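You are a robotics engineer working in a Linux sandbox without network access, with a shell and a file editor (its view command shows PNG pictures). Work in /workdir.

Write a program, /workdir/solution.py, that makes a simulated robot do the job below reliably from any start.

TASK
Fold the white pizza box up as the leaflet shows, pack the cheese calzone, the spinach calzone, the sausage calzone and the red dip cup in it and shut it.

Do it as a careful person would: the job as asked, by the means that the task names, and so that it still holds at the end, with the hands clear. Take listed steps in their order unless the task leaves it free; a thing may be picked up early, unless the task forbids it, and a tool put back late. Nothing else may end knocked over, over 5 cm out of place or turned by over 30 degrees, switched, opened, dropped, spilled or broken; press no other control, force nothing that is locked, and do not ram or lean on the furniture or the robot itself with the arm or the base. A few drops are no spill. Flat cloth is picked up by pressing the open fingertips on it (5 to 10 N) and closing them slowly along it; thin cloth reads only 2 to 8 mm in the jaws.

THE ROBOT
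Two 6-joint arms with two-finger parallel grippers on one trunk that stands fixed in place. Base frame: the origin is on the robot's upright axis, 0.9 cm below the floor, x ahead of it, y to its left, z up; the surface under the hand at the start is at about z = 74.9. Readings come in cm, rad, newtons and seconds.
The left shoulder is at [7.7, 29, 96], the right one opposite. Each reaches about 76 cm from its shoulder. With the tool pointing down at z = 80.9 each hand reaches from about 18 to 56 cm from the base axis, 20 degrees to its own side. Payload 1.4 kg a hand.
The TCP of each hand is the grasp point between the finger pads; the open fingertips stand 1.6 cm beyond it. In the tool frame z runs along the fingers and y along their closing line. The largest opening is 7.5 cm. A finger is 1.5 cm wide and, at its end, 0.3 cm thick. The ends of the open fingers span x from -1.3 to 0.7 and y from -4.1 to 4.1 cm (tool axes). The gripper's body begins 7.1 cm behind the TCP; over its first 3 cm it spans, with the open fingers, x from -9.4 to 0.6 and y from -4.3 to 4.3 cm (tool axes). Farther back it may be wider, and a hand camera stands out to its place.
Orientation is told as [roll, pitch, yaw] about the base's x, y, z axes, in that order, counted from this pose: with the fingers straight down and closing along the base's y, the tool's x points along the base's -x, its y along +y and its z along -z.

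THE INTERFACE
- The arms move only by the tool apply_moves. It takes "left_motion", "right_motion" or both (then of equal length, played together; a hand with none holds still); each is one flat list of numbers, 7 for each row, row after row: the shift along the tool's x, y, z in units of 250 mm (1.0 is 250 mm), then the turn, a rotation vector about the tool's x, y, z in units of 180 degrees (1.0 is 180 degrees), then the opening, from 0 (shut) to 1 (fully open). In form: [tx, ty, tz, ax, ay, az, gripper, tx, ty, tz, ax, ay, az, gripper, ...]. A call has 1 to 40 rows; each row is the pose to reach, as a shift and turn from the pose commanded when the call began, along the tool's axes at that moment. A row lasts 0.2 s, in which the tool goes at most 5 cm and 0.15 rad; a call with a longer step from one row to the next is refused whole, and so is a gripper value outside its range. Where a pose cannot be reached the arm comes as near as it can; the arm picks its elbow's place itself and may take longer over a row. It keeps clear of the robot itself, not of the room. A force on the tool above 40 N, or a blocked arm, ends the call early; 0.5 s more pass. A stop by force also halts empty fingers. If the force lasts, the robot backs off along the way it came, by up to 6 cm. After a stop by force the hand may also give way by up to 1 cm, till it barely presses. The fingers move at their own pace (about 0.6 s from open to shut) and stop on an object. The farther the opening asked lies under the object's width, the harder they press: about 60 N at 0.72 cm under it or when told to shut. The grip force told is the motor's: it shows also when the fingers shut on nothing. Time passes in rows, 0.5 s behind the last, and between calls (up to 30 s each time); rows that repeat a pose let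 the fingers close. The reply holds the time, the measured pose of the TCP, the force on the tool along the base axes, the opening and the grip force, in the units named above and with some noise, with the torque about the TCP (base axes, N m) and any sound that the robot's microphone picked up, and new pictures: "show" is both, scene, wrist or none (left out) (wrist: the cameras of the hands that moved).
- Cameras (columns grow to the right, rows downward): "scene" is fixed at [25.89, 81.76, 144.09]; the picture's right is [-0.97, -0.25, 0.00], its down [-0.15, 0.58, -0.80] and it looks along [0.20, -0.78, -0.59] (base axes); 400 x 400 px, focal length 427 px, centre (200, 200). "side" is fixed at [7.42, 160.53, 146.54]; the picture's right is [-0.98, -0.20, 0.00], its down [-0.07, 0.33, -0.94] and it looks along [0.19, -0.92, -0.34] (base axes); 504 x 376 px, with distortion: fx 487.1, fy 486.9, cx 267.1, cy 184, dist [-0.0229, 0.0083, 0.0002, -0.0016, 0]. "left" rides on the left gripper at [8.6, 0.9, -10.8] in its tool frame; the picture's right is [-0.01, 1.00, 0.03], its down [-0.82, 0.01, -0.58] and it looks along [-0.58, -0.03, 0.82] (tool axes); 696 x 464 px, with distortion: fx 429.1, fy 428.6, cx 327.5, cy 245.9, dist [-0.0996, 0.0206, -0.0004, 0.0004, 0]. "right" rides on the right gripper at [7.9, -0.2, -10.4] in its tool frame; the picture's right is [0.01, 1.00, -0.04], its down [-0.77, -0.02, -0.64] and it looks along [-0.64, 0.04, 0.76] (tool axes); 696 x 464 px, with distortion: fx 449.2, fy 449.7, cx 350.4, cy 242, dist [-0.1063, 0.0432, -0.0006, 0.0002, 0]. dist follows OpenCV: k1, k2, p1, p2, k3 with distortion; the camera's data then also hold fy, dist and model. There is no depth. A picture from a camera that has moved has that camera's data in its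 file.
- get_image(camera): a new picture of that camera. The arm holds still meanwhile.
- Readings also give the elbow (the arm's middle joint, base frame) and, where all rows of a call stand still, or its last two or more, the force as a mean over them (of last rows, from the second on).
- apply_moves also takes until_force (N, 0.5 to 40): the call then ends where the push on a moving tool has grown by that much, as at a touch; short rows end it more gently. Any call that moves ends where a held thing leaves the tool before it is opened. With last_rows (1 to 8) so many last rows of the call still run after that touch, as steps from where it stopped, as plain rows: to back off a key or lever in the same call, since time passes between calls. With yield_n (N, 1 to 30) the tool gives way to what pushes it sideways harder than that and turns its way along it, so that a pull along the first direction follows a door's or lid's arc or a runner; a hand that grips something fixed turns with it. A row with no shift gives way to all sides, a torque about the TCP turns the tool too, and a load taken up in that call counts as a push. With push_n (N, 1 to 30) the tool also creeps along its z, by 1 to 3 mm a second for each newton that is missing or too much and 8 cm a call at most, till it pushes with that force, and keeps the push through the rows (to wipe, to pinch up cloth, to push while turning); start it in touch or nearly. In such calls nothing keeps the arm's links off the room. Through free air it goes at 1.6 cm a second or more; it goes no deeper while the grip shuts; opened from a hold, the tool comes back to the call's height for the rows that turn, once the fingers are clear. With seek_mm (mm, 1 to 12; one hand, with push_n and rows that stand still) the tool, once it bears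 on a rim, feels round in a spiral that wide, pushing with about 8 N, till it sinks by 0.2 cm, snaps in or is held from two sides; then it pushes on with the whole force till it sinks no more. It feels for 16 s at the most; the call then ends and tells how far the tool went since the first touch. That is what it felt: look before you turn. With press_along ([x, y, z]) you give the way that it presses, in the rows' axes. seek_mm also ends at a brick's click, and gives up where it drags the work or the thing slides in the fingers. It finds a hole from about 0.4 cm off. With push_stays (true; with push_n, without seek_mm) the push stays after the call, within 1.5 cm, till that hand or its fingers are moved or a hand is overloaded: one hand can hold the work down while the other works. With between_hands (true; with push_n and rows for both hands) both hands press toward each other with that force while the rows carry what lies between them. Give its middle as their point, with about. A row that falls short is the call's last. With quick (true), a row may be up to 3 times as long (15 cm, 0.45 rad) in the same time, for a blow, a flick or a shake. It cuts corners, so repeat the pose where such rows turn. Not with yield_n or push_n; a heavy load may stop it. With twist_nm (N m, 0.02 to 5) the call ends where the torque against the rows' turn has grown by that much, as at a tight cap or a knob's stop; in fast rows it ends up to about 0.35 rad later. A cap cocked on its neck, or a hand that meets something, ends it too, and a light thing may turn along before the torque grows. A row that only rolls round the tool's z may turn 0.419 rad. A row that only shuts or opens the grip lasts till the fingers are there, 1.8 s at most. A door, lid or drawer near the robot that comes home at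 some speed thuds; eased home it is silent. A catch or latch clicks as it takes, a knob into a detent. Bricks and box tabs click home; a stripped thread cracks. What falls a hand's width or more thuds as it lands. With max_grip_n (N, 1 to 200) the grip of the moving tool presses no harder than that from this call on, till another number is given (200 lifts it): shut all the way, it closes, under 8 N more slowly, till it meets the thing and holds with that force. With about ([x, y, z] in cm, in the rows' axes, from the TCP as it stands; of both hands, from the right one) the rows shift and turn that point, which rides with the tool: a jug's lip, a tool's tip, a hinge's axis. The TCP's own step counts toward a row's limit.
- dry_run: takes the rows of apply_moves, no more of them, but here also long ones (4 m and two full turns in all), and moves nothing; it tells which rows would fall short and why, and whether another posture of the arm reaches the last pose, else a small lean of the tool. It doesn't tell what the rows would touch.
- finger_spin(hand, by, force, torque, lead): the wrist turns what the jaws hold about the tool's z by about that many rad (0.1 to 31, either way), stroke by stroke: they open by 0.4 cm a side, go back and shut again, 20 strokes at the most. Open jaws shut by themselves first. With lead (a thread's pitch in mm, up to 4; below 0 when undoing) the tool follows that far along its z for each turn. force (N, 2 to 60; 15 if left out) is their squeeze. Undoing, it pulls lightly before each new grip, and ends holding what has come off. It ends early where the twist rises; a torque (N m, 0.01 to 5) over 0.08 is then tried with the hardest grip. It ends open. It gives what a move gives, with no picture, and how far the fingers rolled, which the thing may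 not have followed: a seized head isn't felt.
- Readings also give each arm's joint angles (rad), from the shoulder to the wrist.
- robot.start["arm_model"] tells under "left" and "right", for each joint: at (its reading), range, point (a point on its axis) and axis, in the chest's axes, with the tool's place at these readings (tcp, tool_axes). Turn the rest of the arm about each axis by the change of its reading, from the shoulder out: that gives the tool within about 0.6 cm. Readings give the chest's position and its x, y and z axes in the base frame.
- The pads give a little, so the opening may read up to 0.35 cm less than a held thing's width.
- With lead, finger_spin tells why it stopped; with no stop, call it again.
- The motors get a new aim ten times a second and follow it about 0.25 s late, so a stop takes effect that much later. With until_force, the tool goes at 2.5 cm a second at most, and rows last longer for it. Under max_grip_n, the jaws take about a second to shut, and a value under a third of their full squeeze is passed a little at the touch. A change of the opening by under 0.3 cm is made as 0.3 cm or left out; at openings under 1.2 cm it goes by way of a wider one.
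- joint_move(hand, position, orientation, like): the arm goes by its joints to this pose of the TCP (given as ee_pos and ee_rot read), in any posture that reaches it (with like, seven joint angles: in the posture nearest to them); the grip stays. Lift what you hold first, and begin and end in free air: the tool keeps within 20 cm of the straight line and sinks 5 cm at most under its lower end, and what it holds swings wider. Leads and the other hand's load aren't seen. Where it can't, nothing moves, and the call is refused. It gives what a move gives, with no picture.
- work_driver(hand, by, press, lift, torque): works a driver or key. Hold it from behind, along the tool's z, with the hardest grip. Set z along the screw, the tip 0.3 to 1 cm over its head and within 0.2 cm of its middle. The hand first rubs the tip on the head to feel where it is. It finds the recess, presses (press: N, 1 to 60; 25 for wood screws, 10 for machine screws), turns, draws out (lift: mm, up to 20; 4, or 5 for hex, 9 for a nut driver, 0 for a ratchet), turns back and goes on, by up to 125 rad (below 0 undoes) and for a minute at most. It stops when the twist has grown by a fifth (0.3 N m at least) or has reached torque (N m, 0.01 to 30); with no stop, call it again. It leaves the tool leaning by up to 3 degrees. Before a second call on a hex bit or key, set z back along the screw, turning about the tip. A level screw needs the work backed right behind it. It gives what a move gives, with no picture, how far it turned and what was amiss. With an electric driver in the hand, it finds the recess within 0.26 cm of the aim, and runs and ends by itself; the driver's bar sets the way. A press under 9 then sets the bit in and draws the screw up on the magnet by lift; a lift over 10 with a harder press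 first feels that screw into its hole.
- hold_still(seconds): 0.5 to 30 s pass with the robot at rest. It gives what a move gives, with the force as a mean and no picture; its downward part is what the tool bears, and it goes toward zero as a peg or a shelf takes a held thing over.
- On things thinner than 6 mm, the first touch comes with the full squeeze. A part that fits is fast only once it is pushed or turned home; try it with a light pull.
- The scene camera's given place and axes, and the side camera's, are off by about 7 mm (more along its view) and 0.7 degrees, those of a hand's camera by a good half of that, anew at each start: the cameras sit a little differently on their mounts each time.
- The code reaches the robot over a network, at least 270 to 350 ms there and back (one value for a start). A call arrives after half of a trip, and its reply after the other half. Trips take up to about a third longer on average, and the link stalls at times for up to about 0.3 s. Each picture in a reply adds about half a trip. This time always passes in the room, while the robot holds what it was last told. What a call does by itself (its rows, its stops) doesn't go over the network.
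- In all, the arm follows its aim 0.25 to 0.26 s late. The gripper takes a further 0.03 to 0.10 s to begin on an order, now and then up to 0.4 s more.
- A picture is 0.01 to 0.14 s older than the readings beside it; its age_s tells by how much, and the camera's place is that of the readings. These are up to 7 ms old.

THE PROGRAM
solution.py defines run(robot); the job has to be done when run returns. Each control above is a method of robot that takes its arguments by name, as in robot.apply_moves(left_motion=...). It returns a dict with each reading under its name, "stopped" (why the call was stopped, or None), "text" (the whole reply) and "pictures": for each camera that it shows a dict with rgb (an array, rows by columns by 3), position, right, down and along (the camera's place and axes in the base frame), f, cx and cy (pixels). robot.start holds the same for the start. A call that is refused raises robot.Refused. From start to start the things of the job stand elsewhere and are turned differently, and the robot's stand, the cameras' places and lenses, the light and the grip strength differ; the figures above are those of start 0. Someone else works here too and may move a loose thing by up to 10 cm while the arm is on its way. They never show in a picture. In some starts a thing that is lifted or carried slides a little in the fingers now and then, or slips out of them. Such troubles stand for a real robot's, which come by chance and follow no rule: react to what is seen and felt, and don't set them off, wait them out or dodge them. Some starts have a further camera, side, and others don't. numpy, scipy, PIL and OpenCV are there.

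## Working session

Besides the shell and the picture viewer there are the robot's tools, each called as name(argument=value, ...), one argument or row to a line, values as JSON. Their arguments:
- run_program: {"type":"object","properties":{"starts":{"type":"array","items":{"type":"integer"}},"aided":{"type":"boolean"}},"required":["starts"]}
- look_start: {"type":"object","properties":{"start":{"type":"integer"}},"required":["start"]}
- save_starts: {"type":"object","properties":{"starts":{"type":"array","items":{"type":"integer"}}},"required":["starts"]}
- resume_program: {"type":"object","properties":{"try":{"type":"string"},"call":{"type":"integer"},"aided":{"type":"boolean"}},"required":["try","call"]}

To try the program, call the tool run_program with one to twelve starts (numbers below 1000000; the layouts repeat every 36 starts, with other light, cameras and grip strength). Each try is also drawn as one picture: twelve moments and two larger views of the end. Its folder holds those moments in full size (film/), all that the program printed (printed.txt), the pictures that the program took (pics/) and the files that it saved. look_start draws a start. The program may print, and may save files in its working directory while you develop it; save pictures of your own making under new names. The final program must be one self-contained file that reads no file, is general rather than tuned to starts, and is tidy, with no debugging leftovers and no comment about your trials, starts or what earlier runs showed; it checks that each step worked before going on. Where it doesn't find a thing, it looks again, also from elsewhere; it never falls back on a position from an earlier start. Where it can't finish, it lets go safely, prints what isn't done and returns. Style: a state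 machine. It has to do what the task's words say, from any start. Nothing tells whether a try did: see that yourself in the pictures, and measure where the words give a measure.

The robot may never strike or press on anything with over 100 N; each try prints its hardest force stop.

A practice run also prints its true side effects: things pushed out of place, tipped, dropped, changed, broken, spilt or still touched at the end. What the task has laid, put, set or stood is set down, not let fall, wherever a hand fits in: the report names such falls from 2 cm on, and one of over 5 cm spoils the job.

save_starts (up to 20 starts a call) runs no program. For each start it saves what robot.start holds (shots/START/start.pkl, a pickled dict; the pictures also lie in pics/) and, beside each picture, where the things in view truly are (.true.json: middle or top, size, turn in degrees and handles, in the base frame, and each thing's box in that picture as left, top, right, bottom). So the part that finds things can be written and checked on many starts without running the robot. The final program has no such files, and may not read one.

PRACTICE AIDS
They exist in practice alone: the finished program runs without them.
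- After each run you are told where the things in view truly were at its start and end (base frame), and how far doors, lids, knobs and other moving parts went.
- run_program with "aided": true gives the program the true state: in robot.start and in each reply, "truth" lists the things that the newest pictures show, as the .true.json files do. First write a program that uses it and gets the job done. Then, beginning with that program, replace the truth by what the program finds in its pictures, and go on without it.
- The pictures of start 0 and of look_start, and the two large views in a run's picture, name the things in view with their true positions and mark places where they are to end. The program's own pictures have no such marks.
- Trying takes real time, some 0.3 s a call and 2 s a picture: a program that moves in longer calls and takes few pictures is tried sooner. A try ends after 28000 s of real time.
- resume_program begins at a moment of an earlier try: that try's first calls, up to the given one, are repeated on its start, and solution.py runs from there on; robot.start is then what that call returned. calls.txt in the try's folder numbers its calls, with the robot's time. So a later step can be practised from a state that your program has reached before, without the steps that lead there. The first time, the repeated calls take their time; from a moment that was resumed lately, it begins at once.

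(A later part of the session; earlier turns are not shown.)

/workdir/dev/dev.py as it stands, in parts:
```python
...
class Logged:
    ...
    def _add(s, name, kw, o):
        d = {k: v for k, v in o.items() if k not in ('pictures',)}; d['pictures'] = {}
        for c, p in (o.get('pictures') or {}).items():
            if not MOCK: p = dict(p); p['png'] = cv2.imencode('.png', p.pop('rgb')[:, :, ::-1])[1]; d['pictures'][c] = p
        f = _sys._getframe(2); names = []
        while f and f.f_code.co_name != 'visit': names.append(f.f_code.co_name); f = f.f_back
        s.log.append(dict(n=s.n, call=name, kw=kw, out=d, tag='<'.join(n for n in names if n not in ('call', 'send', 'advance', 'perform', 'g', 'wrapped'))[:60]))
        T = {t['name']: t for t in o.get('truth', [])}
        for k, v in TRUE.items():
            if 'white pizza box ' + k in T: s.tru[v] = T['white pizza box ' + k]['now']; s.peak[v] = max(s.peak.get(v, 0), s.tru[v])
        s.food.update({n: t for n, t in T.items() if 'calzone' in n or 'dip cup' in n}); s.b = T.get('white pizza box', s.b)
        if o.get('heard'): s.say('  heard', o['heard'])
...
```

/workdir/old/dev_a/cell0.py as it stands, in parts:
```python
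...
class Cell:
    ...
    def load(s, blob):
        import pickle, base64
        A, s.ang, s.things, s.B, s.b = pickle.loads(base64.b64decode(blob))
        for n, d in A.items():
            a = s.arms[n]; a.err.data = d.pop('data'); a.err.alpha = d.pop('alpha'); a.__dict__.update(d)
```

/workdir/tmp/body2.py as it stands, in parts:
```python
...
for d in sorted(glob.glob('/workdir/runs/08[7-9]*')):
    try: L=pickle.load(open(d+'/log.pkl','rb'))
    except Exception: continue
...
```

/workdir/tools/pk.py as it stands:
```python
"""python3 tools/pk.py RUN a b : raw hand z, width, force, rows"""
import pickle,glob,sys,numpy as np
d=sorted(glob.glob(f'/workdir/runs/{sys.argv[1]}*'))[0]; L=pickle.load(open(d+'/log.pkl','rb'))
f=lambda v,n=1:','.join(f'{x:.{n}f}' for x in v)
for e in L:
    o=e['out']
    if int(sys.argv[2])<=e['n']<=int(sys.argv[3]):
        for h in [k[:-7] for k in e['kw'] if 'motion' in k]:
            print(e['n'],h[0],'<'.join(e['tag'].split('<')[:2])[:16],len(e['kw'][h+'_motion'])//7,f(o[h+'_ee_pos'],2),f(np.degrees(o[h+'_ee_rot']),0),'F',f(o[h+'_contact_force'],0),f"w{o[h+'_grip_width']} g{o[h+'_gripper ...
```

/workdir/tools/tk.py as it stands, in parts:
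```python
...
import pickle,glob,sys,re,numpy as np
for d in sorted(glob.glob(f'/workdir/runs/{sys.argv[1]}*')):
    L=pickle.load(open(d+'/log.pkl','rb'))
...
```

```bash
cd /workdir && ./ln 089 'Carry|Rake|FAULT PACK|FIND_FOOD|RECOVER' 210 | grep -v "^== 089_start371" | tail -120
```

```text
== 089_start362
[45] RECOVER [50.6  5.8 75.2] 162 ([50.5, 5.9, 74.9], 162.0) inland 16.0 ca[ 68. -35.] ca[61. 39.] ca[41. 34.] cu[ 71. -43.]
[133] 119 Carry calzone [41. 34.] l(180,0,0,0,0,1) v0.81 to [  8.8 -41.5]17 w4.89 d[ 0.3 -0.   0.2] seen [  9.  -41.6] 0.4 true [  8.6 -41.1   0.9] 0
[531] 511 Carry calzone [48. 45.] l(180,0,-5,0,0,6) v0.73 to [-5.1  3.3]-90 w4.89 d[ 0.1 -0.  -0.2] seen [-5.2  3.3] 0.6 true [-5.2  2.9  1.2] 0
[551] 531 Carry calzone [61. 39.] l(0,-14,-35,0,0,4) v0.69 to [3.1 5.5]180 w4.85 d[-0.1  0.  -0.1] seen [2.4 5.4] 0.2 true [2.2 5.6 1.2] 0
[563] 551 Carry calzone [ 68. -35.] r(180,14,-45,0,0,2) v0.54 to [ 5.1 -3.1]90 w4.84 d[-0.2 -0.   0. ] seen [-30.6  47.4] 1.5 true [-34.3  54.9   1.1] 0
[563] FAULT PACK right arm: stopped in row 17 (right hand): the held thing left the tool; the commanded pose is now the measure
[575] RECOVER [42.4 15.3 74.9] 174 ([42.4, 15.4, 74.9], 174.0) inland 8.0 ca[40. 10.] ca[47. 12.] ca[55.  4.] cu[ 71. -43.]
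[582] 575 Rake sau [55.  4.] l(80,6,1.5,51,90,330) v0.20 true [54.  5.] -100.0 [56. 11.] -97.0
[590] 582 Rake sau [56. 10.] l(80,6,1.5,15,150,0) v-0.10 true [56. 11.] -97.0 [56. 16.] -98.0
[597] 590 Rake sau [57. 17.] l(80,11,1.5,15,180,0) v0.05 true [56. 16.] -98.0 [55. 24.] -93.0
[598] 597 Carry calzone [59. 28.] l(180,14,20,0,0,3) v0.34 to [ 5.1 -3.1]-90 seen [-14.8 -14.3] 2.0 true [-13.   -9.3   0.9] 0
[609] FIND_FOOD [42.4 15.3 74.9] 174 ([41.6, 15.6, 74.9], 176.0) inland 8.0 ca[39. 10.] ca[47. 12.] ca[55. 26.] cu[ 71. -43.]
[610] 609 Rake sau [55. 26.] l(140,11,1.5,30,120,330) v0.84 true [55. 24.] -93.0 [55. 24.] -93.0
[617] 610 Rake sau [55. 24.] l(140,17,1.5,30,120,330) v0.89 true [55. 24.] -93.0 [44. 30.] -58.0
== 089_start364
[448] 428 Carry calzone [40. 50.] l(0,7,0,0,0,4) v0.82 to [3.1 5.5]180 w4.83 d[0. 0. 0.] seen [3.2 5.2] 0.2 true [3.4 5.4 1.2] 0
[460] 448 Carry calzone [54. 50.] l(180,-7,-30,0,0,3) v0.71 to [ 5.1 -3.1]-90 seen [ -7.  -34.2] 0.6 true [ -4.8 -26.5   0.9] 0
[460] FAULT PACK the calzone is not between the fingers
[472] RECOVER [45.1 15.5 74.5] 176 ([44.7, 16.0, 74.3], 176.0) inland 13.9 ca[41. 10.] ca[ 75. -24.] ca[52. 42.] cu[ 50. -38.]
[486] 472 Carry calzone [52. 42.] l(180,0,-15,0,0,3) v0.79 to [ 5.1 -3.1]-90 w4.69 d[-0.1  0.   0.2] seen [ 5.1 -3.1] 0.6 true [ 5.1 -3.8  1.2] 0
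[503] 486 Carry cup [ 50. -38.] r(20,0,-35,0,0,23) v0.67 to [-5.1  5.3]-120 w5.41 d[-0.1 -0.   0. ] seen [-5.   5.3] 0.3 true [-4.9  5.3  1.5] 0
[513] 503 Rake spi [ 75. -24.] r(180,11,0.3,58,180,270) v1.20 true [ 75. -23.] -135.0 [ 63. -24.] -135.0
[529] 513 Carry calzone [ 63. -25.] r(180,0,-35,0,0,3) v0.52 to [ 0. 21.]90 w4.73 d[ 0.1 -0.  -0.1] seen [ 0.  20.8] 0.4 true [ 0.  21.   1.2] 0
[547] 529 Carry calzone [44. -5.] l(0,0,-25,0,0,1) v0.65 to [-3.1 -5. ]180 w4.73 d[0.1 0.  0.1] seen [-2.9 -4.3] 0.3 true [-2.9 -4.7  1.2] 0
== 089_start365
[32] FIND_FOOD [32.8 17.3 75.4] 183 ([33.0, 17.0, 75.0], -177.0) inland 14.4 ca[51. 43.] ca[24. 44.] ca[ 38. -45.] cu[ 42. -27.]
[90] 74 Carry cup [ 42. -27.] r(20,0,0,0,0,0) v0.97 to [-6.7 61.2]-126 w5.45 d[-0.2 -0.1  0. ] seen [-6.5 62.3] 0.2 true [-7.2 62.4  1.1] 0
[434] RECOVER [43.  18.1 75.5] 178 ([43.8, 16.1, 75.1], 178.0) inland 24.7 ca[51. 43.] ca[ 38. -45.] ca[24. 44.]
[445] FIND_FOOD [43.  18.1 75.5] 178 ([43.8, 16.1, 75.1], 178.0) inland 24.7 ca[51. 43.] ca[ 38. -45.] ca[24. 44.] cu[ 45. -43.]
[462] 445 Carry calzone [51. 43.] l(180,0,-10,0,0,6) v0.71 to [-5.1  3.3]-90 w4.7 d[-0.1 -0.   0.1] seen [-5.   3.1] 0.4 true [-5.2  1.8  1.2] 0
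[479] 462 Carry calzone [ 38. -45.] r(180,0,-30,0,0,5) v0.78 to [3.1 5.5]-0 w4.72 d[0.1 0.  0.1] seen [3.5 5.3] 0.5 true [3.4 4.9 1.2] 0
[498] 479 Carry calzone [24. 44.] l(180,7,25,0,0,3) v0.34 to [ 5.1 -3.1]-90 w4.82 d[0.1 0.  0.1] seen [ 5.4 -3. ] 0.2 true [ 5.3 -2.8  1.2] 0
[507] 498 Carry cup [ 45. -43.] r(260,0,0,0,0,9) v0.70 to [ 0. 21.]-90 seen [-2.9 59.2] 1.4 true [-4.1 59.4  4.9] 91
[507] FAULT PACK the cup is not between the fingers
[520] RECOVER [42.9 16.9 75.7] 179 ([43.8, 16.1, 75.0], 178.0) inland 24.4 ca[48. 15.] ca[39. 12.] ca[38. 20.]
[531] FIND_FOOD [42.9 16.9 75.7] 179 ([43.8, 16.1, 75.0], 178.0) inland 24.4 ca[48. 15.] ca[39. 12.] ca[38. 20.]
[542] FIND_FOOD [42.9 16.9 75.7] 179 ([43.8, 16.1, 75.0], 178.0) inland 24.4 ca[48. 15.] ca[39. 12.] ca[38. 20.]
[553] FIND_FOOD [42.9 16.9 75.7] 179 ([43.8, 16.1, 75.0], 178.0) inland 24.4 ca[48. 15.] ca[39. 12.] ca[38. 20.] cu[ 46. -42.]
[554] 553 Carry cup [ 46. -42.] r(20,0,0,0,0,21) v0.70 to [ 0. 25.]-90 seen [-4.5 59.1] 1.4 true [-5.  59.5  2.3] 70
[566] FIND_FOOD [42.9 16.9 75.7] 179 ([43.8, 16.1, 75.0], 178.0) inland 24.4 ca[48. 15.] ca[39. 12.] ca[38. 20.]
== 089_start367
[508] 492 Carry calzone [33. 35.] l(0,0,-5,0,0,4) v0.87 to [3.1 5.5]180 w4.9 d[-0.3  0.  -0. ] seen [3.6 5.1] 0.2 true [3.5 5.5 1.2] 0
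[529] 508 Carry calzone [49. 50.] l(180,0,0,0,0,3) v0.85 to [ 5.1 -3.1]-90 w4.9 d[-0.2 -0.  -0. ] seen [ 4.7 -3.2] 0.4 true [ 4.9 -3.2  1.2] 0
[549] 529 Carry cup [ 56. -43.] r(340,0,-45,0,0,8) v0.77 to [-5.1 -5. ]-120 w5.47 d[ 0.  -0.   0.1] seen [-5.8 -5.1] 0.4 true [-5.2 -5.1  1.5] 0
[569] 549 Carry calzone [ 58. -32.] r(0,-14,-40,0,0,0) v0.67 to [-5.1  3.3]-90 w4.91 d[-0.1  0.   0.1] seen [-5.3  3.2] 0.3 true [-5.1  3.2  1.2] 0
== 089_start369
[102] 87 Carry calzone [29. 37.] l(180,0,-5,0,0,1) v0.91 to [ 10.3 -35.2]6 w4.7 d[-0. -0.  0.] seen [  9.9 -35.2] 0.4 true [ 10.6 -34.7   0.9] 0
[489] 479 Carry cup [ 33. -34.] r(300,0,-15,0,0,29) v0.79 to [5.1 5.5]-30 seen [ 9.2 48.2] 0.3 true [13.8 42.4  1.2] 0
[489] FAULT PACK the cup is not between the fingers
[502] RECOVER [43.1 13.8 75.3] 179 ([43.2, 14.2, 75.0], 179.0) inland 22.3 ca[39. 48.] ca[31. 52.] ca[ 49. -48.]
[513] FIND_FOOD [43.1 13.8 75.3] 179 ([43.2, 14.2, 75.0], 179.0) inland 22.3 ca[39. 48.] ca[31. 52.] ca[ 49. -47.] cu[ 28. -28.]
[528] 513 Carry calzone [39. 48.] l(180,0,-5,0,0,6) v0.73 to [-5.1  3.3]-90 w4.69 d[-0.2 -0.   0.1] seen [-4.9  3.4] 0.5 true [-5.   2.9  1.2] 0
[544] 528 Carry calzone [31. 52.] l(180,7,0,0,0,5) v0.92 to [3.1 5.5]-0 w4.72 d[-0.2 -0.   0. ] seen [3.  5.9] 0.4 true [3.4 6.1 1.2] 0
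[563] 544 Carry calzone [ 49. -47.] r(180,0,-30,0,0,2) v0.60 to [ 5.1 -3.1]90 w4.7 d[-0.1 -0.   0.2] seen [ 4.5 -3.4] 0.4 true [ 5.3 -3.3  1.2] 0
[577] 563 Carry cup [ 28. -28.] r(280,0,0,0,0,9) v0.70 to [ 0. 21.]-90 w5.31 d[ 0.  -0.   0.1] seen [ 0.1 21.1] 0.2 true [ 0.3 21.3  1.5] 0
[591] 577 Carry cup [43. -7.] l(260,0,-25,0,0,11) v0.88 to [-5.1 -5. ]-30 w5.33 d[-0.  -0.1  0.1] seen [-4.9 -4.5] 0.6 true [-4.8 -4.3  1.5] 0
== 089_start370
[99] RECOVER [38.2 14.8 74.4] 153 ([38.3, 14.7, 74.4], 153.0) inland 19.4 ca[74. 36.] ca[41. 51.] ca[ 43. -36.] cu[ 58. -23.]
[449] 434 Carry calzone [41. 51.] l(0,0,0,0,0,4) v0.90 to [3.1 5.5]180 w4.91 d[ 0.  -0.   0.1] seen [2.6 5.7] 0.3 true [2.8 5.6 1.2] 0
[469] 449 Carry cup [ 58. -22.] r(80,0,-45,0,0,5) v0.35 to [-5.1 -5. ]150 w5.39 d[-0.  -0.3 -0.2] seen [-4.6 -4.8] 0.3 true [-4.7 -4.5  1.5] 0
[487] 469 Carry calzone [ 43. -36.] r(180,0,0,0,0,3) v0.70 to [ 0. 21.]90 w4.73 d[ 0.1 -0.   0.2] seen [ 0.3 21.1] 0.2 true [ 0.1 21.4  1.2] 0
[504] 487 Carry calzone [41. -6.] l(0,0,-15,0,0,3) v0.79 to [-5.1  3.3]90 w4.73 d[-0.1 -0.   0.1] seen [-5.4  2.8] 0.2 true [-5.3  2.9  2.4] 18
[514] 504 Rake sau [75. 36.] l(180,17,1.5,58,180,270) v1.08 true [75. 35.] -80.0 [56. 35.] -80.0
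[528] 514 Carry calzone [56. 35.] l(180,7,15,0,0,1) v0.73 to [ 5.1 -3.1]-90 w4.82 d[-0.2 -0.   0.1] seen [ 4.8 -3. ] 0.2 true [ 4.7 -3.2  1.2] 0
[75] RECOVER [33.1 25.2 74.4] 183 ([33.8, 25.2, 74.3], -177.0) inland 12.2 ca[48. 53.] ca[30. 57.] ca[ 57. -21.] cu[ 34. -22.]
[107] RECOVER [43.  24.4 74.5] 177 ([43.6, 24.4, 74.3], 178.0) inland 21.9 ca[48. 53.] ca[30. 57.] ca[ 57. -21.] cu[ 34. -22.]
[148] RECOVER [43.1 24.7 74.5] 177 ([43.8, 24.8, 74.3], 178.0) inland 22.1 ca[48. 53.] ca[30. 57.] ca[ 57. -21.] cu[ 34. -22.]
== 089_start372
[445] 425 Carry cup [ 45. -43.] r(260,0,-15,0,0,29) v0.86 to [5.1 5.5]-30 w5.42 d[-0.  -0.1  0.1] seen [5.2 5.2] 0.2 true [5.2 5.3 1.5] 0
[460] 445 Carry calzone [47. 36.] l(180,0,0,0,0,3) v0.85 to [ 5.1 -3.1]-90 w4.71 d[ 0.1 -0.   0.2] seen [ 5.3 -2.6] 0.4 true [ 5.  -3.3  1.2] 0
[474] 460 Carry calzone [ 33. -48.] r(0,-14,-35,0,0,2) v0.59 to [-5.1  3.3]-90 seen [ 6.  63.5] 1.0 true [ 6.4 63.8  0.9] 0
[474] FAULT PACK right arm: stopped in row 5 (right hand): the held thing left the tool; the commanded pose is now the measured
[487] RECOVER [42.6 14.7 74.6] 177 ([42.6, 14.9, 74.5], 177.0) inland 14.5 ca[38. 18.] ca[70. 28.] cu[37. 10.]
[493] FAULT FIND_FOOD right arm: the arm would meet the robot's body
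[505] RECOVER [42.6 14.7 74.7] 177 ([42.6, 14.9, 74.5], 177.0) inland 14.5 ca[38. 18.] ca[70. 28.] cu[37. 10.]
[516] FIND_FOOD [42.6 14.7 74.7] 177 ([42.6, 14.9, 74.5], 177.0) inland 14.5 ca[70. 28.] ca[38. 18.] ca[ 33. -49.] cu[37. 10.]
[533] 516 Carry calzone [ 33. -49.] r(0,-14,-35,0,0,2) v0.59 to [-5.1  3.3]-90 w4.85 d[-0.1  0.   0. ] seen [-5.5  2.9] 0.3 true [-5.1  2.9  1.2] 0
[552] 533 Carry calzone [70. 28.] l(180,0,-45,0,0,9) v-0.07 to [ 0. 21.]-90 w4.69 d[-0.  -0.   0.2] seen [-0.1 20.3] 0.4 true [ 0.  20.1  1.2] 0
[567] 552 Carry calzone [42. -6.] l(180,0,-15,0,0,0) v0.73 to [-3.1 -5. ]0 w4.88 d[0.  0.  0.1] seen [-3.  -4.8] 0.4 true [-3.  -4.9  1.2] 0
== 089_start374
[273] 256 Carry calzone [49. 42.] l(0,-7,-30,0,0,1) v0.49 to [-11.  -33.4]153 w4.79 d[-0.1  0.  -0.2] seen [-11.  -33.3] 0.2 true [-10.6 -33.5   0.9] 0
[289] 273 Carry calzone [34. 47.] l(180,0,0,0,0,1) v0.76 to [ 10.1 -35.3]3 w4.79 d[ 0.1 -0.   0. ] seen [ 10.3 -35.3] 0.2 true [ 10.8 -35.1   0.9] 0
[553] 529 Carry cup [ 52. -45.] r(320,0,-15,0,0,27) v0.86 to [5.1 5.5]-90 w5.4 d[ 0.  -0.   0.1] seen [5.8 5.4] 0.6 true [5.5 5.8 1.4] 0
[570] 553 Carry calzone [30. 51.] l(180,0,0,0,0,3) v0.85 to [ 5.1 -3.1]-90 w4.7 d[-0.1 -0.   0.1] seen [ 5.2 -3.2] 0.2 true [ 5.2 -3.3  1.2] 0
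[584] 570 Carry calzone [51. 48.] l(0,0,-20,0,0,1) v0.71 to [-3.1 -5. ]180 w4.54 d[-0.  0. -0.] seen [-3.1 -5.1] 0.2 true [-3.  -4.9  1.2] 0
[605] 584 Carry calzone [ 62. -31.] r(180,-14,-40,0,0,1) v0.67 to [-5.1  3.3]90 w4.9 d[ 0.2 -0.   0. ] seen [-5.1  3.2] 0.5 true [-4.9  3.5  1.2] 0
== 089_start379
[46] 30 Carry calzone [46. 36.] l(180,0,0,0,0,3) v0.85 to [  9.8 -36.9]6 w4.88 d[ 0. -0. -0.] seen [ 10.1 -36.8] 0.2 true [ 10.  -36.7   0.9] 0
[489] 474 Carry calzone [45. 48.] l(180,0,-5,0,0,2) v0.73 to [ 5.1 -3.1]90 w4.72 d[0.  0.  0.1] seen [ 5.1 -3.2] 0.3 true [ 5.1 -2.8  1.2] 0
[510] 489 Carry cup [ 67. -30.] r(0,0,-40,0,0,15) v0.51 to [5.1 5.5]-90 w5.48 d[ 0.1 -0.   0.2] seen [5.8 5.5] 0.4 true [5.1 5.5 1.5] 0
[520] 510 Carry calzone [ 65. -43.] r(0,-14,-45,0,0,7) v0.21 to [ 0. 21.]-150 seen [-20.6  60.4] 1.6 true [-21.2  59.9   0.9] 0
[520] FAULT PACK right arm: stopped in row 5 (right hand): the held thing left the tool; the commanded pose is now the measured
[533] RECOVER [47.3 18.7 75.1] 176 ([47.6, 18.9, 74.9], 176.0) inland 13.5 ca[43. 22.] ca[65. 48.] ca[ 64. -42.] cu[42. 13.]
[549] 533 Carry calzone [ 64. -42.] r(0,-7,-45,0,0,21) v0.38 to [ 0. 25.]-90 w4.76 d[-0.1  0.   0. ] seen [-0.3 24.8] 0.6 true [-0.1 24.9  1.2] 0
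[565] 549 Carry calzone [46. -6.] l(180,0,-30,0,0,0) v0.55 to [-3.1 -5. ]0 w4.72 d[ 0.1  0.  -0. ] seen [-3.1 -4.4] 0.3 true [-3.  -5.   1.2] 0
[574] 565 Rake spi [65. 48.] l(200,17,1.5,51,180,300) v1.69 true [66. 48.] 109.0 [48. 42.] 109.0
[588] 574 Carry calzone [48. 42.] l(0,0,0,0,0,0) v0.85 to [-5.1  3.3]-90 w4.88 d[-0.1  0.   0.1] seen [-5.1  3.1] 0.2 true [-5.1  3.5  1.2] 0
== 089_start388
[526] 510 Carry calzone [35. 41.] l(0,7,0,0,0,4) v0.82 to [3.1 5.5]180 w5.06 d[0.1 0.  0.2] seen [3.1 5.7] 0.3 true [3.5 5.9 1.2] 0
[545] 526 Carry cup [ 39. -40.] r(80,0,0,0,0,3) v0.70 to [ 0. 21.]90 w5.33 d[-0.  -0.2  0.2] seen [-0.1 21. ] 0.2 true [-0.2 21.   1.4] 0
[561] 545 Carry cup [41. -6.] l(260,0,-25,0,0,35) v0.89 to [-5.1  5.3]-120 w5.36 d[-0.  -0.1 -0. ] seen [-4.9  5.4] 0.4 true [-5.   5.4  1.5] 0
[571] 561 Rake che [ 66. -24.] r(200,17,1.5,51,210,300) v1.51 true [ 66. -24.] 93.0 [ 48. -30.] 93.0
[591] 571 Carry calzone [ 48. -29.] r(180,14,-40,0,0,2) v0.40 to [ 5.1 -3.1]90 w5.0 d[ 0.  0. -0.] seen [ 4.3 -3.7] 0.5 true [ 5.3 -3.4  1.2] 0
[601] 591 Rake sau [20. 44.] l(320,11,1.5,30,30,120) v1.76 true [22. 43.] 126.0 [30. 36.] 115.0
[615] 601 Carry calzone [30. 37.] l(180,0,-5,0,0,0) v0.77 to [-3.1 -5. ]0 w4.9 d[0.  0.  0.1] seen [-3.2 -5.1] 0.4 true [-2.8 -5.2  1.2] 0
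== 089_start393
[248] FIND_FOOD [42.1 13.9 73.9] 176 ([42.2, 13.7, 73.7], 176.0) inland 14.4 ca[58. 50.] ca[72. 28.] ca[ 21. -38.] cu[ 39. -43.]
[562] 544 Carry cup [ 39. -43.] r(20,0,-25,0,0,27) v0.83 to [5.1 5.5]-90 w5.38 d[-0.6 -0.2 -0.1] seen [5.  5.9] 0.2 true [5.1 6.  1.4] 0
[577] 562 Carry calzone [58. 50.] l(180,-7,-35,0,0,3) v0.67 to [ 5.1 -3.1]-90 w4.84 d[ 0.1 -0.   0. ] seen [ 5.  -3.7] 0.2 true [ 4.7 -3.8  1.1] 0
[584] 577 Rake che [72. 28.] l(140,17,1.5,58,150,270) v1.22 true [72. 28.] -65.0 [58. 39.] -64.0
[599] 584 Carry calzone [58. 39.] l(0,14,-35,0,0,3) v0.39 to [ 0. 21.]90 w4.86 d[-0.  -0.   0.1] seen [ 0.2 20.8] 0.2 true [-0.  20.5  1.1] 0
[614] 599 Carry calzone [41. -5.] l(0,0,-15,0,0,1) v0.73 to [-3.1 -5. ]180 w4.81 d[-0.1 -0.  -0.2] seen [-4.  -4.9] 0.6 true [-3.3 -5.1  1.1] 0
[624] 614 Rake sau [ 21. -38.] r(300,17,1.5,51,30,270) v1.67 true [ 21. -38.] 55.0 [ 31. -54.] 65.0
[647] 624 Carry calzone [ 30. -53.] r(180,0,0,0,0,3) v0.70 to [ 0. 21.]90 w4.73 d[-0.3 -0.   0. ] seen [ 0.4 20.7] 0.2 true [ 0.4 20.8  1.1] 0
[666] 647 Carry calzone [41. -5.] l(0,0,-15,0,0,1) v0.79 to [-5.1  3.3]90 w4.9 d[ 0.  0. -0.] seen [-5.1  2.7] 0.4 true [-5.2  2.8  1.1] 0
[744] RECOVER [42.6 15.7 73.9] 180 ([42.8, 15.4, 73.7], -179.0) inland 13.7 ca[38. 20.] ca[47. 21.] ca[47. 13.] cu[37. 10.]
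```

```bash
cd /workdir && export OMP_NUM_THREADS=1; python3 tools/lg.py 089_start365 498 512 red | cut -c1-170; python3 tools/pk.py 089_start365 498 512; python3 tools/lg.py 089_start369 479 490 red | cut -c1-170;  python3 tools/lg.py 089_start364 448 461 cheese spinach sausage | cut -c1-190; ls runs/089_start365 runs/089_start365/film
```

```text
498 l line<rise 5.4,-2.2,9.8 F -1,-0,-2 w6.01 g0 box 0.0,0.0 -0  -3.5,59.5,2.2/-104/71 
499 l go<park 16.0,-27.4,19.8 F -3,-1,2 w7.5 g0 box 0.0,0.0 -0  -3.5,59.5,2.2/-104/71 
500 r go<carry -3.2,56.1,8.9 F 5,-1,-0 w7.48 g0 box 0.0,0.0 -0  -3.5,59.5,2.2/-104/71 
501 r line<pick -2.8,59.1,3.3 F -1,-0,2 w7.48 g0 box 0.0,0.0 -0  -3.5,59.5,2.2/-104/71 
502 r line<pick -2.8,59.1,0.5 F 1,-0,2 w7.48 g0 box 0.0,0.0 -0  -3.5,59.5,2.2/-104/71 
503 r line<touch_down -2.8,59.1,-0.4 F -0,0,2 w7.48 g0 box 0.0,0.0 -0  -3.5,59.5,2.2/-104/71 
504 r bear<touch_down -2.5,58.9,-0.8 F -2,0,6 w7.46 g0 box 0.0,0.0 -0  -3.5,59.5,2.2/-104/71 
505 r line<pick -3.0,59.1,-0.4 F -0,0,3 w7.48 g0 box 0.0,0.0 -0  -3.5,59.5,2.2/-104/71 
506 r pick<carry -3.0,59.1,-0.4 F -0,-0,2 w3.47 g0 box 0.0,0.0 -0  -4.4,59.5,2.4/-98/76 
507 r line<pick -2.9,59.0,2.2 F -1,1,-4 w2.58 g5 box 0.0,0.0 -0  -4.1,59.4,4.9/-101/91 
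508 l bear<release 16.0,-27.3,19.6 F -4,-2,2 w7.5 g0 box 0.0,0.0 -0  -4.0,59.4,4.9/-101/91 
509 l jaws<release 16.0,-27.3,19.6 F -3,-2,1 w7.5 g0 box 0.0,0.0 -0  -4.0,59.4,4.9/-101/91 
510 r bear<release -2.9,58.9,2.1 F -0,1,-4 w2.58 g4 box 0.0,0.0 -0  -4.0,59.4,4.9/-101/91 
511 r jaws<release -2.9,58.9,2.1 F -0,0,-3 w4.07 g0 box 0.0,0.0 -0  -4.6,59.4,2.6/-100/83 
512 r line<rise -3.0,59.0,9.8 F -1,1,-2 w4.07 g0 box 0.0,0.0 -0  -5.0,59.5,2.3/-98/70 
498 l line<rise 9 38.69,18.70,86.46 1,27,-85 F 1,0,-2 w6.01 g0.0   
499 l go<park 20 28.23,43.63,96.40 2,-8,27 F 3,1,2 w7.5 g0.0   
500 r go<carry 13 45.72,-40.85,86.01 3,-4,-98 F -5,1,-0 w7.48 g0.0   
501 r line<pick 7 45.27,-43.96,80.36 3,-4,-98 F 1,0,2 w7.48 g0.1   
502 r line<pick 5 45.30,-43.98,77.57 3,-4,-98 F -1,0,2 w7.48 g0.1   
503 r line<touch_down 3 45.36,-43.99,76.61 3,-4,-98 F 0,-0,2 w7.48 g0.1   
504 r bear<touch_down 3 45.01,-43.85,76.20 2,-4,-98 F 2,-0,6 w7.46 g0.1   
505 r line<pick 10 45.52,-44.00,76.63 3,-4,-99 F 0,-0,3 w7.48 g0.0   
506 r pick<carry 11 45.55,-43.96,76.69 3,-4,-98 F 0,0,2 w3.47 g0.2 4  
507 r line<pick 5 45.41,-43.87,79.27 3,-4,-98 F 1,-1,-4 w2.58 g5.0   
508 l bear<release 3 28.22,43.60,96.21 2,-8,27 F 4,2,2 w7.5 g0.0   
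509 l jaws<release 3 28.22,43.60,96.21 2,-8,27 F 3,2,1 w7.5 g0.1 200  
510 r bear<release 3 45.35,-43.77,79.22 3,-4,-98 F 0,-1,-4 w2.58 g4.2   
511 r jaws<release 3 45.36,-43.79,79.22 3,-4,-98 F 0,-0,-3 w4.07 g0.1 200  
512 r line<rise 8 45.36,-43.82,87.02 3,-4,-98 F 1,-1,-2 w4.07 g0.1   
479 r go<view 0.8,44.3,20.6 F -4,-0,2 w0.0 g38 box 0.1,0.4 -0  9.2,47.9,1.2/53/0 
480 r go<carry 11.9,43.8,8.2 F -3,-1,-1 w7.5 g0 box 0.0,0.0 -0  9.2,47.9,1.2/53/0 
481 r line<pick 9.5,48.6,3.5 F 3,-1,1 w7.5 g0 box 0.0,0.0 -0  13.8,42.4,1.2/53/0 
482 r settle<pick 9.2,48.4,3.5 F 4,-1,1 w7.5 g0 box 0.0,0.0 -0  13.8,42.4,1.2/53/0 
483 r line<pick 9.3,48.4,0.6 F -1,-0,4 w7.5 g0 box 0.0,0.0 -0  13.8,42.4,1.2/53/0 
484 r settle<pick 9.2,48.2,0.5 F 4,-0,2 w7.5 g0 box 0.0,0.0 -0  13.8,42.4,1.2/53/0 
485 r line<touch_down 9.1,48.2,-0.2 F 2,0,7 w7.5 g0 box 0.0,0.0 -0  13.8,42.4,1.2/53/0 
486 r bear<touch_down 9.2,48.2,-0.2 F -1,0,8 w7.5 g0 box 0.0,0.0 -0  13.8,42.4,1.2/53/0 
487 r line<pick 9.2,48.2,0.2 F -1,-0,2 w7.5 g0 box 0.0,0.0 -0  13.8,42.4,1.2/53/0 
488 r pick<carry 9.1,48.3,0.2 F 1,0,-0 w3.64 g0 box 0.0,0.0 -0  13.8,42.4,1.2/53/0 
489 r line<pick 9.2,48.2,3.3 F -0,-0,-3 w0.15 g0 box 0.0,0.0 -0  13.8,42.4,1.2/53/0 
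490 l bear<release 17.0,-29.5,20.4 F -4,-2,1 w7.5 g0 box 0.0,0.0 -0  13.8,42.4,1.2/53/0 
448 l line<rise 3.3,5.0,9.3 F -0,0,-2 w6.05 g0 box 0.0,0.0 -0  -6.6,-34.1,0.9/-90/0 -33.0,37.1,0.9/-135/0 3.4,5.4,1.2/-3/0 
449 l go<carry -5.8,-28.0,6.4 F -2,-0,1 w7.51 g0 box 0.0,0.0 -0  -6.6,-34.1,0.9/-90/0 -33.0,37.1,0.9/-135/0 3.4,5.4,1.2/-3/0 
450 l line<pick -6.8,-34.4,3.5 F 8,4,0 w7.51 g0 box 0.0,0.0 -0  -4.8,-26.5,0.9/-91/0 -33.0,37.1,0.9/-135/0 3.4,5.4,1.2/-3/0 
451 l settle<pick -7.3,-34.4,3.7 F 7,3,1 w7.51 g0 box 0.0,0.0 -0  -4.8,-26.5,0.9/-91/0 -33.0,37.1,0.9/-135/0 3.4,5.4,1.2/-3/0 
452 l settle<pick -7.3,-34.5,3.7 F -9,-1,-1 w7.51 g0 box 0.0,0.0 -0  -4.8,-26.5,0.9/-91/0 -33.0,37.1,0.9/-135/0 3.4,5.4,1.2/-3/0 
453 l settle<pick -6.6,-34.3,3.5 F -9,-3,-1 w7.51 g0 box 0.0,0.0 -0  -4.8,-26.5,0.9/-91/0 -33.0,37.1,0.9/-135/0 3.4,5.4,1.2/-3/0 
454 l line<pick -6.9,-34.5,0.8 F -1,1,2 w7.51 g0 box 0.0,0.0 -0  -4.8,-26.5,0.9/-91/0 -33.0,37.1,0.9/-135/0 3.4,5.4,1.2/-3/0 
455 l line<touch_down -7.0,-34.6,0.0 F -0,1,4 w7.51 g0 box 0.0,0.0 -0  -4.8,-26.5,0.9/-91/0 -33.0,37.1,0.9/-135/0 3.4,5.4,1.2/-3/0 
456 l bear<touch_down -6.9,-34.6,-0.0 F -2,-1,9 w7.48 g0 box 0.0,0.0 -0  -4.8,-26.5,0.9/-91/0 -33.0,37.1,0.9/-135/0 3.4,5.4,1.2/-3/0 
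457 l line<pick -7.0,-34.5,0.7 F -0,0,1 w7.51 g0 box 0.0,0.0 -0  -4.8,-26.5,0.9/-91/0 -33.0,37.1,0.9/-135/0 3.4,5.4,1.2/-3/0 
458 l line<pick -6.9,-34.5,0.2 F -1,-1,3 w7.51 g0 box 0.0,0.0 -0  -4.8,-26.5,0.9/-91/0 -33.0,37.1,0.9/-135/0 3.4,5.4,1.2/-3/0 
459 l pick<carry -7.0,-34.5,0.2 F 0,0,-1 w3.3 g0 box 0.0,0.0 -0  -4.8,-26.5,0.9/-91/0 -33.0,37.1,0.9/-135/0 3.4,5.4,1.2/-3/0 
460 l line<pick -7.1,-34.3,3.4 F -1,1,-2 w0.03 g0 box 0.0,0.0 -0  -4.8,-26.5,0.9/-91/0 -33.0,37.1,0.9/-135/0 3.4,5.4,1.2/-3/0 
461 r bear<release 14.4,60.8,21.6 F -2,1,0 w7.51 g0 box 0.0,0.0 -0  -4.8,-26.5,0.9/-91/0 -33.0,37.1,0.9/-135/0 3.4,5.4,1.2/-3/0 
runs/089_start365:
calls.txt
cases.pkl
film
film.png
log.pkl
notes.txt
pics
printed.txt
solution.py

runs/089_start365/film:
00_0s.png
01_60s.png
02_115s.png
03_188s.png
04_313s.png
05_489s.png
06_796s.png
07_981s.png
08_1214s.png
09_1423s.png
10_1672s.png
11_1845s.png
```

```bash
cd /workdir && export OMP_NUM_THREADS=1; cat > tools/fm.py <<'E'
"""python3 tools/fm.py RUN: when food moved or tilted outside Carry/Rake"""
import pickle,glob,sys,numpy as np
for d in sorted(glob.glob(f'/workdir/runs/{sys.argv[1]}*')):
    try: L=pickle.load(open(d+'/log.pkl','rb'))
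    except Exception: continue
    last={}; busy=-1
    for e in L:
        if any(k in e['tag'] for k in ('pick','bring','put<','nudge<carry','release')): busy=e['n']
        for t in e['out'].get('truth',[]):
            n=t['name']
            if 'pizza box' in n: continue
            if n in last:
                n0,t0=last[n]; mv=np.linalg.norm(np.subtract(t['centre'],t0['centre'])); tl=abs(t.get('tilt',0)-t0.get('tilt',0))
                if (mv>0.8 or tl>8) and (busy<n0 or not('calzone' in n or 'dip' in n)) and 'shut' not in e['tag']: print(d.split('/')[-1],n[:16],f"{n0}-{e['n']}",e['tag'][:34],t0['centre'],t['centre'],t0.get('tilt'),t.get('tilt'))
            last[n]=(e['n'],t)
E
python3 tools/fm.py 089 | cut -c1-150 | head -60; ./ln 089_start365 . 150 | sed -n 5,36p
```

```text
089_start364 yellow finger gu 504-504 go<view<carry<pack [82.2, -56.8, 77.3] [86.1, -56.2, 77.3] 0 0
089_start364 yellow finger gu 504-505 go<carry<pack [86.1, -56.2, 77.3] [82.2, -56.8, 77.3] 0 0
089_start364 yellow finger gu 505-505 go<carry<pack [82.2, -56.8, 77.3] [86.1, -56.2, 77.3] 0 0
089_start364 yellow finger gu 505-506 settle<carry<pack [86.1, -56.2, 77.3] [82.2, -56.8, 77.3] 0 0
089_start364 yellow finger gu 506-506 settle<carry<pack [82.2, -56.8, 77.3] [86.1, -56.2, 77.3] 0 0
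089_start364 yellow finger gu 506-507 settle<carry<pack [86.1, -56.2, 77.3] [82.2, -56.8, 77.3] 0 0
089_start364 yellow finger gu 508-508 settle<carry<pack [82.2, -56.8, 77.3] [86.1, -56.2, 77.3] 0 0
089_start364 yellow finger gu 508-509 line<carry<pack [86.1, -56.2, 77.3] [82.2, -56.8, 77.3] 0 0
089_start364 yellow finger gu 509-509 line<carry<pack [82.2, -56.8, 77.3] [86.1, -56.2, 77.3] 0 0
089_start364 yellow finger gu 509-510 bear<carry<pack [86.1, -56.2, 77.3] [82.2, -56.8, 77.3] 0 0
089_start364 yellow finger gu 510-510 bear<carry<pack [82.2, -56.8, 77.3] [86.1, -56.2, 77.3] 0 0
089_start365 yellow finger gu 29-29 go<view<look_round<find_food [66.4, -61.7, 78.0] [70.4, -61.4, 78.0] 0 0
089_start365 yellow finger gu 29-30 go<view<look_round<find_food [70.4, -61.4, 78.0] [66.4, -61.7, 78.0] 0 0
089_start365 yellow finger gu 501-501 line<pick<carry<pack [66.4, -61.7, 78.0] [70.4, -61.4, 78.0] 0 0
089_start365 yellow finger gu 501-502 line<pick<carry<pack [70.4, -61.4, 78.0] [66.4, -61.7, 78.0] 0 0
089_start365 yellow finger gu 502-502 line<pick<carry<pack [66.4, -61.7, 78.0] [70.4, -61.4, 78.0] 0 0
089_start365 yellow finger gu 502-503 line<touch_down<pick<carry<pack [70.4, -61.4, 78.0] [66.4, -61.7, 78.0] 0 0
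089_start365 yellow finger gu 503-503 line<touch_down<pick<carry<pack [66.4, -61.7, 78.0] [70.4, -61.4, 78.0] 0 0
089_start365 yellow finger gu 503-504 bear<touch_down<pick<carry<pack [70.4, -61.4, 78.0] [66.4, -61.7, 78.0] 0 0
089_start365 yellow finger gu 504-504 bear<touch_down<pick<carry<pack [66.4, -61.7, 78.0] [70.4, -61.4, 78.0] 0 0
089_start365 yellow finger gu 504-505 line<pick<carry<pack [70.4, -61.4, 78.0] [66.4, -61.7, 78.0] 0 0
089_start365 yellow finger gu 505-505 line<pick<carry<pack [66.4, -61.7, 78.0] [70.4, -61.4, 78.0] 0 0
089_start365 yellow finger gu 505-506 pick<carry<pack [70.4, -61.4, 78.0] [66.4, -61.7, 78.0] 0 0
089_start365 yellow finger gu 506-506 pick<carry<pack [66.4, -61.7, 78.0] [70.4, -61.4, 78.0] 0 0
089_start365 yellow finger gu 506-507 line<pick<carry<pack [70.4, -61.4, 78.0] [66.4, -61.7, 78.0] 0 0
089_start365 yellow finger gu 507-507 line<pick<carry<pack [66.4, -61.7, 78.0] [70.4, -61.4, 78.0] 0 0
089_start365 yellow finger gu 507-508 bear<release<release_both<recover [70.4, -61.4, 78.0] [66.4, -61.7, 78.0] 0 0
089_start365 yellow finger gu 508-508 bear<release<release_both<recover [66.4, -61.7, 78.0] [70.4, -61.4, 78.0] 0 0
089_start365 yellow finger gu 508-509 jaws<release<release_both<recover [70.4, -61.4, 78.0] [66.4, -61.7, 78.0] 0 0
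089_start365 yellow finger gu 509-509 jaws<release<release_both<recover [66.4, -61.7, 78.0] [70.4, -61.4, 78.0] 0 0
089_start365 yellow finger gu 509-510 bear<release<release_both<recover [70.4, -61.4, 78.0] [66.4, -61.7, 78.0] 0 0
089_start365 yellow finger gu 510-510 bear<release<release_both<recover [66.4, -61.7, 78.0] [70.4, -61.4, 78.0] 0 0
089_start365 yellow finger gu 510-511 jaws<release<release_both<recover [70.4, -61.4, 78.0] [66.4, -61.7, 78.0] 0 0
089_start365 yellow finger gu 511-511 jaws<release<release_both<recover [66.4, -61.7, 78.0] [70.4, -61.4, 78.0] 0 0
089_start365 yellow finger gu 511-512 line<rise<release<release_both<rec [70.4, -61.4, 78.0] [66.4, -61.7, 78.0] 0 0
089_start365 yellow finger gu 512-512 line<rise<release<release_both<rec [66.4, -61.7, 78.0] [70.4, -61.4, 78.0] 0 0
089_start365 yellow finger gu 512-513 resync<release_both<recover [70.4, -61.4, 78.0] [66.4, -61.7, 78.0] 0 0
089_start365 yellow finger gu 513-513 resync<release_both<recover [66.4, -61.7, 78.0] [70.4, -61.4, 78.0] 0 0
089_start365 yellow finger gu 513-514 resync<release_both<recover [70.4, -61.4, 78.0] [66.4, -61.7, 78.0] 0 0
089_start365 yellow finger gu 514-514 resync<release_both<recover [66.4, -61.7, 78.0] [70.4, -61.4, 78.0] 0 0
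089_start365 yellow finger gu 514-528 go<view<look_round<find_food [70.4, -61.4, 78.0] [66.4, -61.7, 78.0] 0 0
089_start365 yellow finger gu 539-539 go<view<look_round<find_food [66.4, -61.7, 78.0] [70.4, -61.4, 78.0] 0 0
089_start365 yellow finger gu 539-540 go<view<look_round<find_food [70.4, -61.4, 78.0] [66.4, -61.7, 78.0] 0 0
089_start365 yellow finger gu 554-554 go<carry<pack [66.4, -61.7, 78.0] [70.4, -61.4, 78.0] 0 0
089_start365 yellow finger gu 554-563 go<view<look_round<find_food [70.4, -61.4, 78.0] [66.4, -61.7, 78.0] 0 0
089_start367 yellow finger gu 532-532 line<pick<carry<pack [78.9, -55.4, 76.8] [82.9, -54.8, 76.8] 0 0
089_start367 yellow finger gu 532-533 settle<pick<carry<pack [82.9, -54.8, 76.8] [78.9, -55.4, 76.8] 0 0
089_start367 yellow finger gu 533-533 settle<pick<carry<pack [78.9, -55.4, 76.8] [82.9, -54.8, 76.8] 0 0
089_start367 yellow finger gu 533-534 line<pick<carry<pack [82.9, -54.8, 76.8] [78.9, -55.4, 76.8] 0 0
089_start367 yellow finger gu 534-534 line<pick<carry<pack [78.9, -55.4, 76.8] [82.9, -54.8, 76.8] 0 0
089_start367 yellow finger gu 534-535 settle<pick<carry<pack [82.9, -54.8, 76.8] [78.9, -55.4, 76.8] 0 0
089_start367 yellow finger gu 535-535 settle<pick<carry<pack [78.9, -55.4, 76.8] [82.9, -54.8, 76.8] 0 0
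089_start367 yellow finger gu 535-536 line<touch_down<pick<carry<pack [82.9, -54.8, 76.8] [78.9, -55.4, 76.8] 0 0
089_start367 yellow finger gu 536-536 line<touch_down<pick<carry<pack [78.9, -55.4, 76.8] [82.9, -54.8, 76.8] 0 0
089_start367 yellow finger gu 536-537 bear<touch_down<pick<carry<pack [82.9, -54.8, 76.8] [78.9, -55.4, 76.8] 0 0
089_start367 yellow finger gu 537-537 bear<touch_down<pick<carry<pack [78.9, -55.4, 76.8] [82.9, -54.8, 76.8] 0 0
089_start367 yellow finger gu 537-538 line<pick<carry<pack [82.9, -54.8, 76.8] [78.9, -55.4, 76.8] 0 0
089_start367 yellow finger gu 538-538 line<pick<carry<pack [78.9, -55.4, 76.8] [82.9, -54.8, 76.8] 0 0
089_start367 yellow finger gu 538-539 pick<carry<pack [82.9, -54.8, 76.8] [78.9, -55.4, 76.8] 0 0
089_start367 yellow finger gu 539-539 pick<carry<pack [78.9, -55.4, 76.8] [82.9, -54.8, 76.8] 0 0
[74] 46 Sweep s- l(-30,1,0,-10) r(0,8,42,90,315) v0.48 m-0.0 sw76/5 sw143/7 ^140 s-=81(81) be-=-1(0) | 32.3 18.2 186 e0.2,-0.2,-1
[90] 74 Carry cup [ 42. -27.] r(20,0,0,0,0,0) v0.97 to [-6.7 61.2]-126 w5.45 d[-0.2 -0.1  0. ] seen [-6.5 62.3] 0.2 true [-7.2 62.4  1.1] 0
[99] 90 Move s- l(-10,1,0,0.5)  v0.35 ^87 s-=81(80) be-=-1(0) | 37.7 15.6 181 e0.3,-0.2,-0
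[107] 99 Move s- l(-10,1,0,0.5)  v-0.06 ^87 s-=81(79) be-=-1(0) | 40.4 14.7 179 e0.4,-0.6,0
[121] 107 Pinch s+ l(0,1,-6,36)  v0.39 ^15 s+=15(15) be+=0(0) | 40.4 14.3 179 e0.4,-0.2,0
[128] 121 Drag back l(0,8,0,90)  v0.98 ^0 back=0(0) lid=-0(0) | 42.2 16.0 180 e0.4,-0.5,0
[157] 128 Sweep s+ l(20,1,-3,-10) r(0,8,15,45,180) v0.39 m0.1 sw77/6 sw143/7 ^141 s+=81(81) be+=-1(0) | 42.2 16.0 179 e0.4,-0.4,0
[171] 157 Pinch inner l(0,1,2.5,46)  v0.96 ^41 inner=16(22) rim=0(-6) | 41.9 15.7 179 e0.6,-0.2,0
[190] 171 Ear fe+ l(0,0,270) r(-6,26,0,0,225) v0.95 sw153/7 ^153 fe+=80(81) s+=78(79) | 42.1 15.8 179 e0.4,-0.3,-0
[210] 190 Ear be+ l(0,0,90) r(-6,26,30,90,180) v0.88 sw172/7 ^170 be+=90(90) s+=76(79) | 42.0 15.8 179 e0.5,-0.3,-0
[229] 210 Ear fe- l(15,0,225) r(0,26,0,0,180) v0.86 sw150/7 ^150 fe-=79(80) s-=74(73) | 42.1 15.6 179 e0.4,-0.1,0
[237] 229 Move s+ l(0,-1,-3,1)  v0.93 ^86 s+=81(83) be+=90(89) | 38.1 15.2 177 e0.5,-0.2,0
[257] 237 Ear be- r(30,90,270) l(0,0,30,315,225) v0.74 sw168/7 ^170 be-=90(89) s-=74(74) | 38.2 15.0 177 e0.6,-0.2,0
[290]   heard click, click
[298] 257 Roll front l(0,1,5) r(0,4,30,90,270) v0.48 sw168/7 sw262/8 ^91 front=90(90) rim=81(86) inner=98(94) s+=89(89) s-=89(89) fe+=90(90) fe-=90(90
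[314] 298 Pinch w- r(0,-1,0,46)  v1.00 ^46 w-=20(20) | 38.1 15.2 175 e0.6,0.1,0
[340] 314 Sweep w- r(20,1,-6,-10) l(0,26,30,315,45) v0.45 m-0.1 sw75/5 sw164/5 ^156 w-=89(90) | 38.1 15.2 175 e0.7,-0.0,0
[350] 340 Move s+ r(-20,1,0,1)  v0.90 ^89 s+=89(89) be+=90(89) | 43.1 15.1 177 e0.2,-0.3,1
[363] 350 Pinch w+ r(-10,1,0,36)  v0.75 ^15 w+=15(9) | 43.3 14.7 178 e0.3,0.3,1
[387] 363 Sweep w+ l(30,-1,0,-10) r(0,34,42,90,180) v0.48 m-0.2 sw76/4 sw158/4 ^158 w+=91(92) | 43.3 15.3 178 e0.4,-0.3,1
[401] 387 Pinch flap r(0,-1,-4,46)  v0.86 ^48 flap=22(23) | 43.4 16.3 178 e0.4,-0.2,0
[420] 401 Sweep flap r(0,-1,0,-20) l(0,18,15,315,180) v0.93 m-0.2 sw82/6 ^138 flap=138(22) | 43.5 16.3 178 e0.3,-0.2,0
[420] FAULT FLAPS right arm: the arm would meet the other arm
[434] RECOVER [43.  18.1 75.5] 178 ([43.8, 16.1, 75.1], 178.0) inland 24.7 ca[51. 43.] ca[ 38. -45.] ca[24. 44.]
[445] FIND_FOOD [43.  18.1 75.5] 178 ([43.8, 16.1, 75.1], 178.0) inland 24.7 ca[51. 43.] ca[ 38. -45.] ca[24. 44.] cu[ 45. -43.]
[462] 445 Carry calzone [51. 43.] l(180,0,-10,0,0,6) v0.71 to [-5.1  3.3]-90 w4.7 d[-0.1 -0.   0.1] seen [-5.   3.1] 0.4 true [-5.2  1.8  1.2] 0
[479] 462 Carry calzone [ 38. -45.] r(180,0,-30,0,0,5) v0.78 to [3.1 5.5]-0 w4.72 d[0.1 0.  0.1] seen [3.5 5.3] 0.5 true [3.4 4.9 1.2] 0
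[491]   disagrees left 4
[492]   disagrees left 2
[498] 479 Carry calzone [24. 44.] l(180,7,25,0,0,3) v0.34 to [ 5.1 -3.1]-90 w4.82 d[0.1 0.  0.1] seen [ 5.4 -3. ] 0.2 true [ 5.3 -2.8  1.2] 0
[507] 498 Carry cup [ 45. -43.] r(260,0,0,0,0,9) v0.70 to [ 0. 21.]-90 seen [-2.9 59.2] 1.4 true [-4.1 59.4  4.9] 91
[507] FAULT PACK the cup is not between the fingersTraceback (most recent call last):
  File "/workdir/tools/fm.py", line 14, in <module>
    if (mv>0.8 or tl>8) and (busy<n0 or not('calzone' in n or 'dip' in n)) and 'shut' not in e['tag']: print(d.split('/')[-1],n[:16],f"{n0}-{e['n']}",e['tag'][:34],t0['centre'],t['centre'],t0.get('tilt'),t.get('tilt'))
                                                                                                       ~~~~~^^^^^^^^^^^^^^^^^^^^^^^^^^^^^^^^^^^^^^^^^^^^^^^^^^^^^^^^^^^^^^^^^^^^^^^^^^^^^^^^^^^^^^^^^^^^^^^^^^^^^^^^^^^^^^
BrokenPipeError: [Errno 32] Broken pipe
```

```bash
cd /workdir && export OMP_NUM_THREADS=1; sed -i "s/if 'pizza box' in n: continue/if not ('calzone' in n or 'dip cup' in n): continue/" tools/fm.py; python3 tools/fm.py 08 | cut -c1-150 | head -30; python3 - <<'E'
import pickle
L=pickle.load(open('/workdir/runs/089_start365/log.pkl','rb')); last=None
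for e in L:
    for t in e['out'].get('truth',[]):
        if 'dip cup' in t['name']:
            k=(t['centre'],t['tilt'])
            if k!=last and e['n']<500: print(e['n'],e['tag'][:30],k, 'prev seen',seen if last else None)
            last=k; seen=e['n']
print(t if 0 else [t for t in L[85]['out']['truth'] if 'dip' in t['name']])
E
python3 tools/pk.py 089_start365 84 91
```

```text
085_start0 cheese calzone 225-226 go<approach<work<ears [63.3, 34.3, 75.9] [68.3, 37.3, 76.0] 0 0
085_start1 sausage calzone 98-99 line<work<sides [30.6, 38.9, 74.3] [28.7, 39.3, 74.3] 0 0
085_start1 red dip cup 447-448 go<carry<pack [30.1, -39.9, 74.6] [33.2, -39.6, 74.6] 0 0
085_start1 red dip cup 448-449 go<park<carry<pack [33.2, -39.6, 74.6] [36.8, -39.2, 74.6] 0 0
085_start13 spinach calzone 546-547 go<carry<pack [63.7, -50.8, 75.1] [69.4, -50.7, 75.1] 0 0
088_start2 red dip cup 658-659 line<carry<pack [70.8, -42.8, 76.0] [71.2, -42.8, 76.5] 0 13
088_start6 red dip cup 680-681 go<carry<pack [25.7, -58.2, 74.8] [30.2, -55.7, 74.8] 0 0
0 run<<module><_run_code<_run_mo ([41.9, -27.5, 76.2], 0) prev seen None
83 pick<carry<clear<sides ([41.9, -27.6, 76.2], 0) prev seen 82
84 line<pick<carry<clear<sides ([42.1, -27.6, 78.8], 0) prev seen 83
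85 go<bring<carry<clear<sides ([45.9, -42.5, 79.1], 1) prev seen 84
86 line<put<bring<carry<clear<sid ([44.7, -43.0, 78.0], 1) prev seen 85
87 settle<put<bring<carry<clear<s ([45.1, -43.4, 78.3], 0) prev seen 86
88 line<put<bring<carry<clear<sid ([45.1, -43.4, 76.5], 0) prev seen 87
89 jaws<put<bring<carry<clear<sid ([45.1, -43.5, 76.2], 0) prev seen 88
466 line<pick<carry<pack ([45.2, -43.5, 77.2], 71) prev seen 465
471 line<pick<carry<pack ([45.2, -43.5, 77.3], 70) prev seen 470
472 go<bring<carry<pack ([45.2, -43.5, 77.2], 71) prev seen 471
[{'name': 'red dip cup', 'centre': [45.9, -42.5, 79.1], 'size': [5.6, 5.6, 2.6], 'yaw': -100.0, 'tilt': 1, 'foot_top_z': [77.7, 80.4]}]
84 r line<pick 5 42.72,-27.04,79.67 -4,-3,22 F 2,-0,-4 w5.45 g3.0   
85 r go<bring 11 46.08,-42.17,80.12 -4,4,82 F -4,2,2 w5.45 g2.8   
86 r line<put 3 44.98,-42.74,79.22 -3,4,83 F 4,0,-2 w5.45 g3.0   
87 r settle<put 2 45.32,-43.12,79.50 -3,4,83 F -1,1,-2 w5.45 g2.9   
88 r line<put 5 45.33,-43.03,77.49 -3,4,83 F -0,0,2 w5.45 g2.7   
89 r jaws<put 3 45.35,-43.04,77.49 -3,4,83 F -0,0,2 w6.65 g0.1 200  
90 r line<rise 10 45.38,-43.17,86.65 -3,4,83 F 0,1,-2 w6.65 g0.1   
91 r go<park 19 27.43,-44.92,97.49 -4,-12,-25 F 3,-0,1 w7.45 g0.0   
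```

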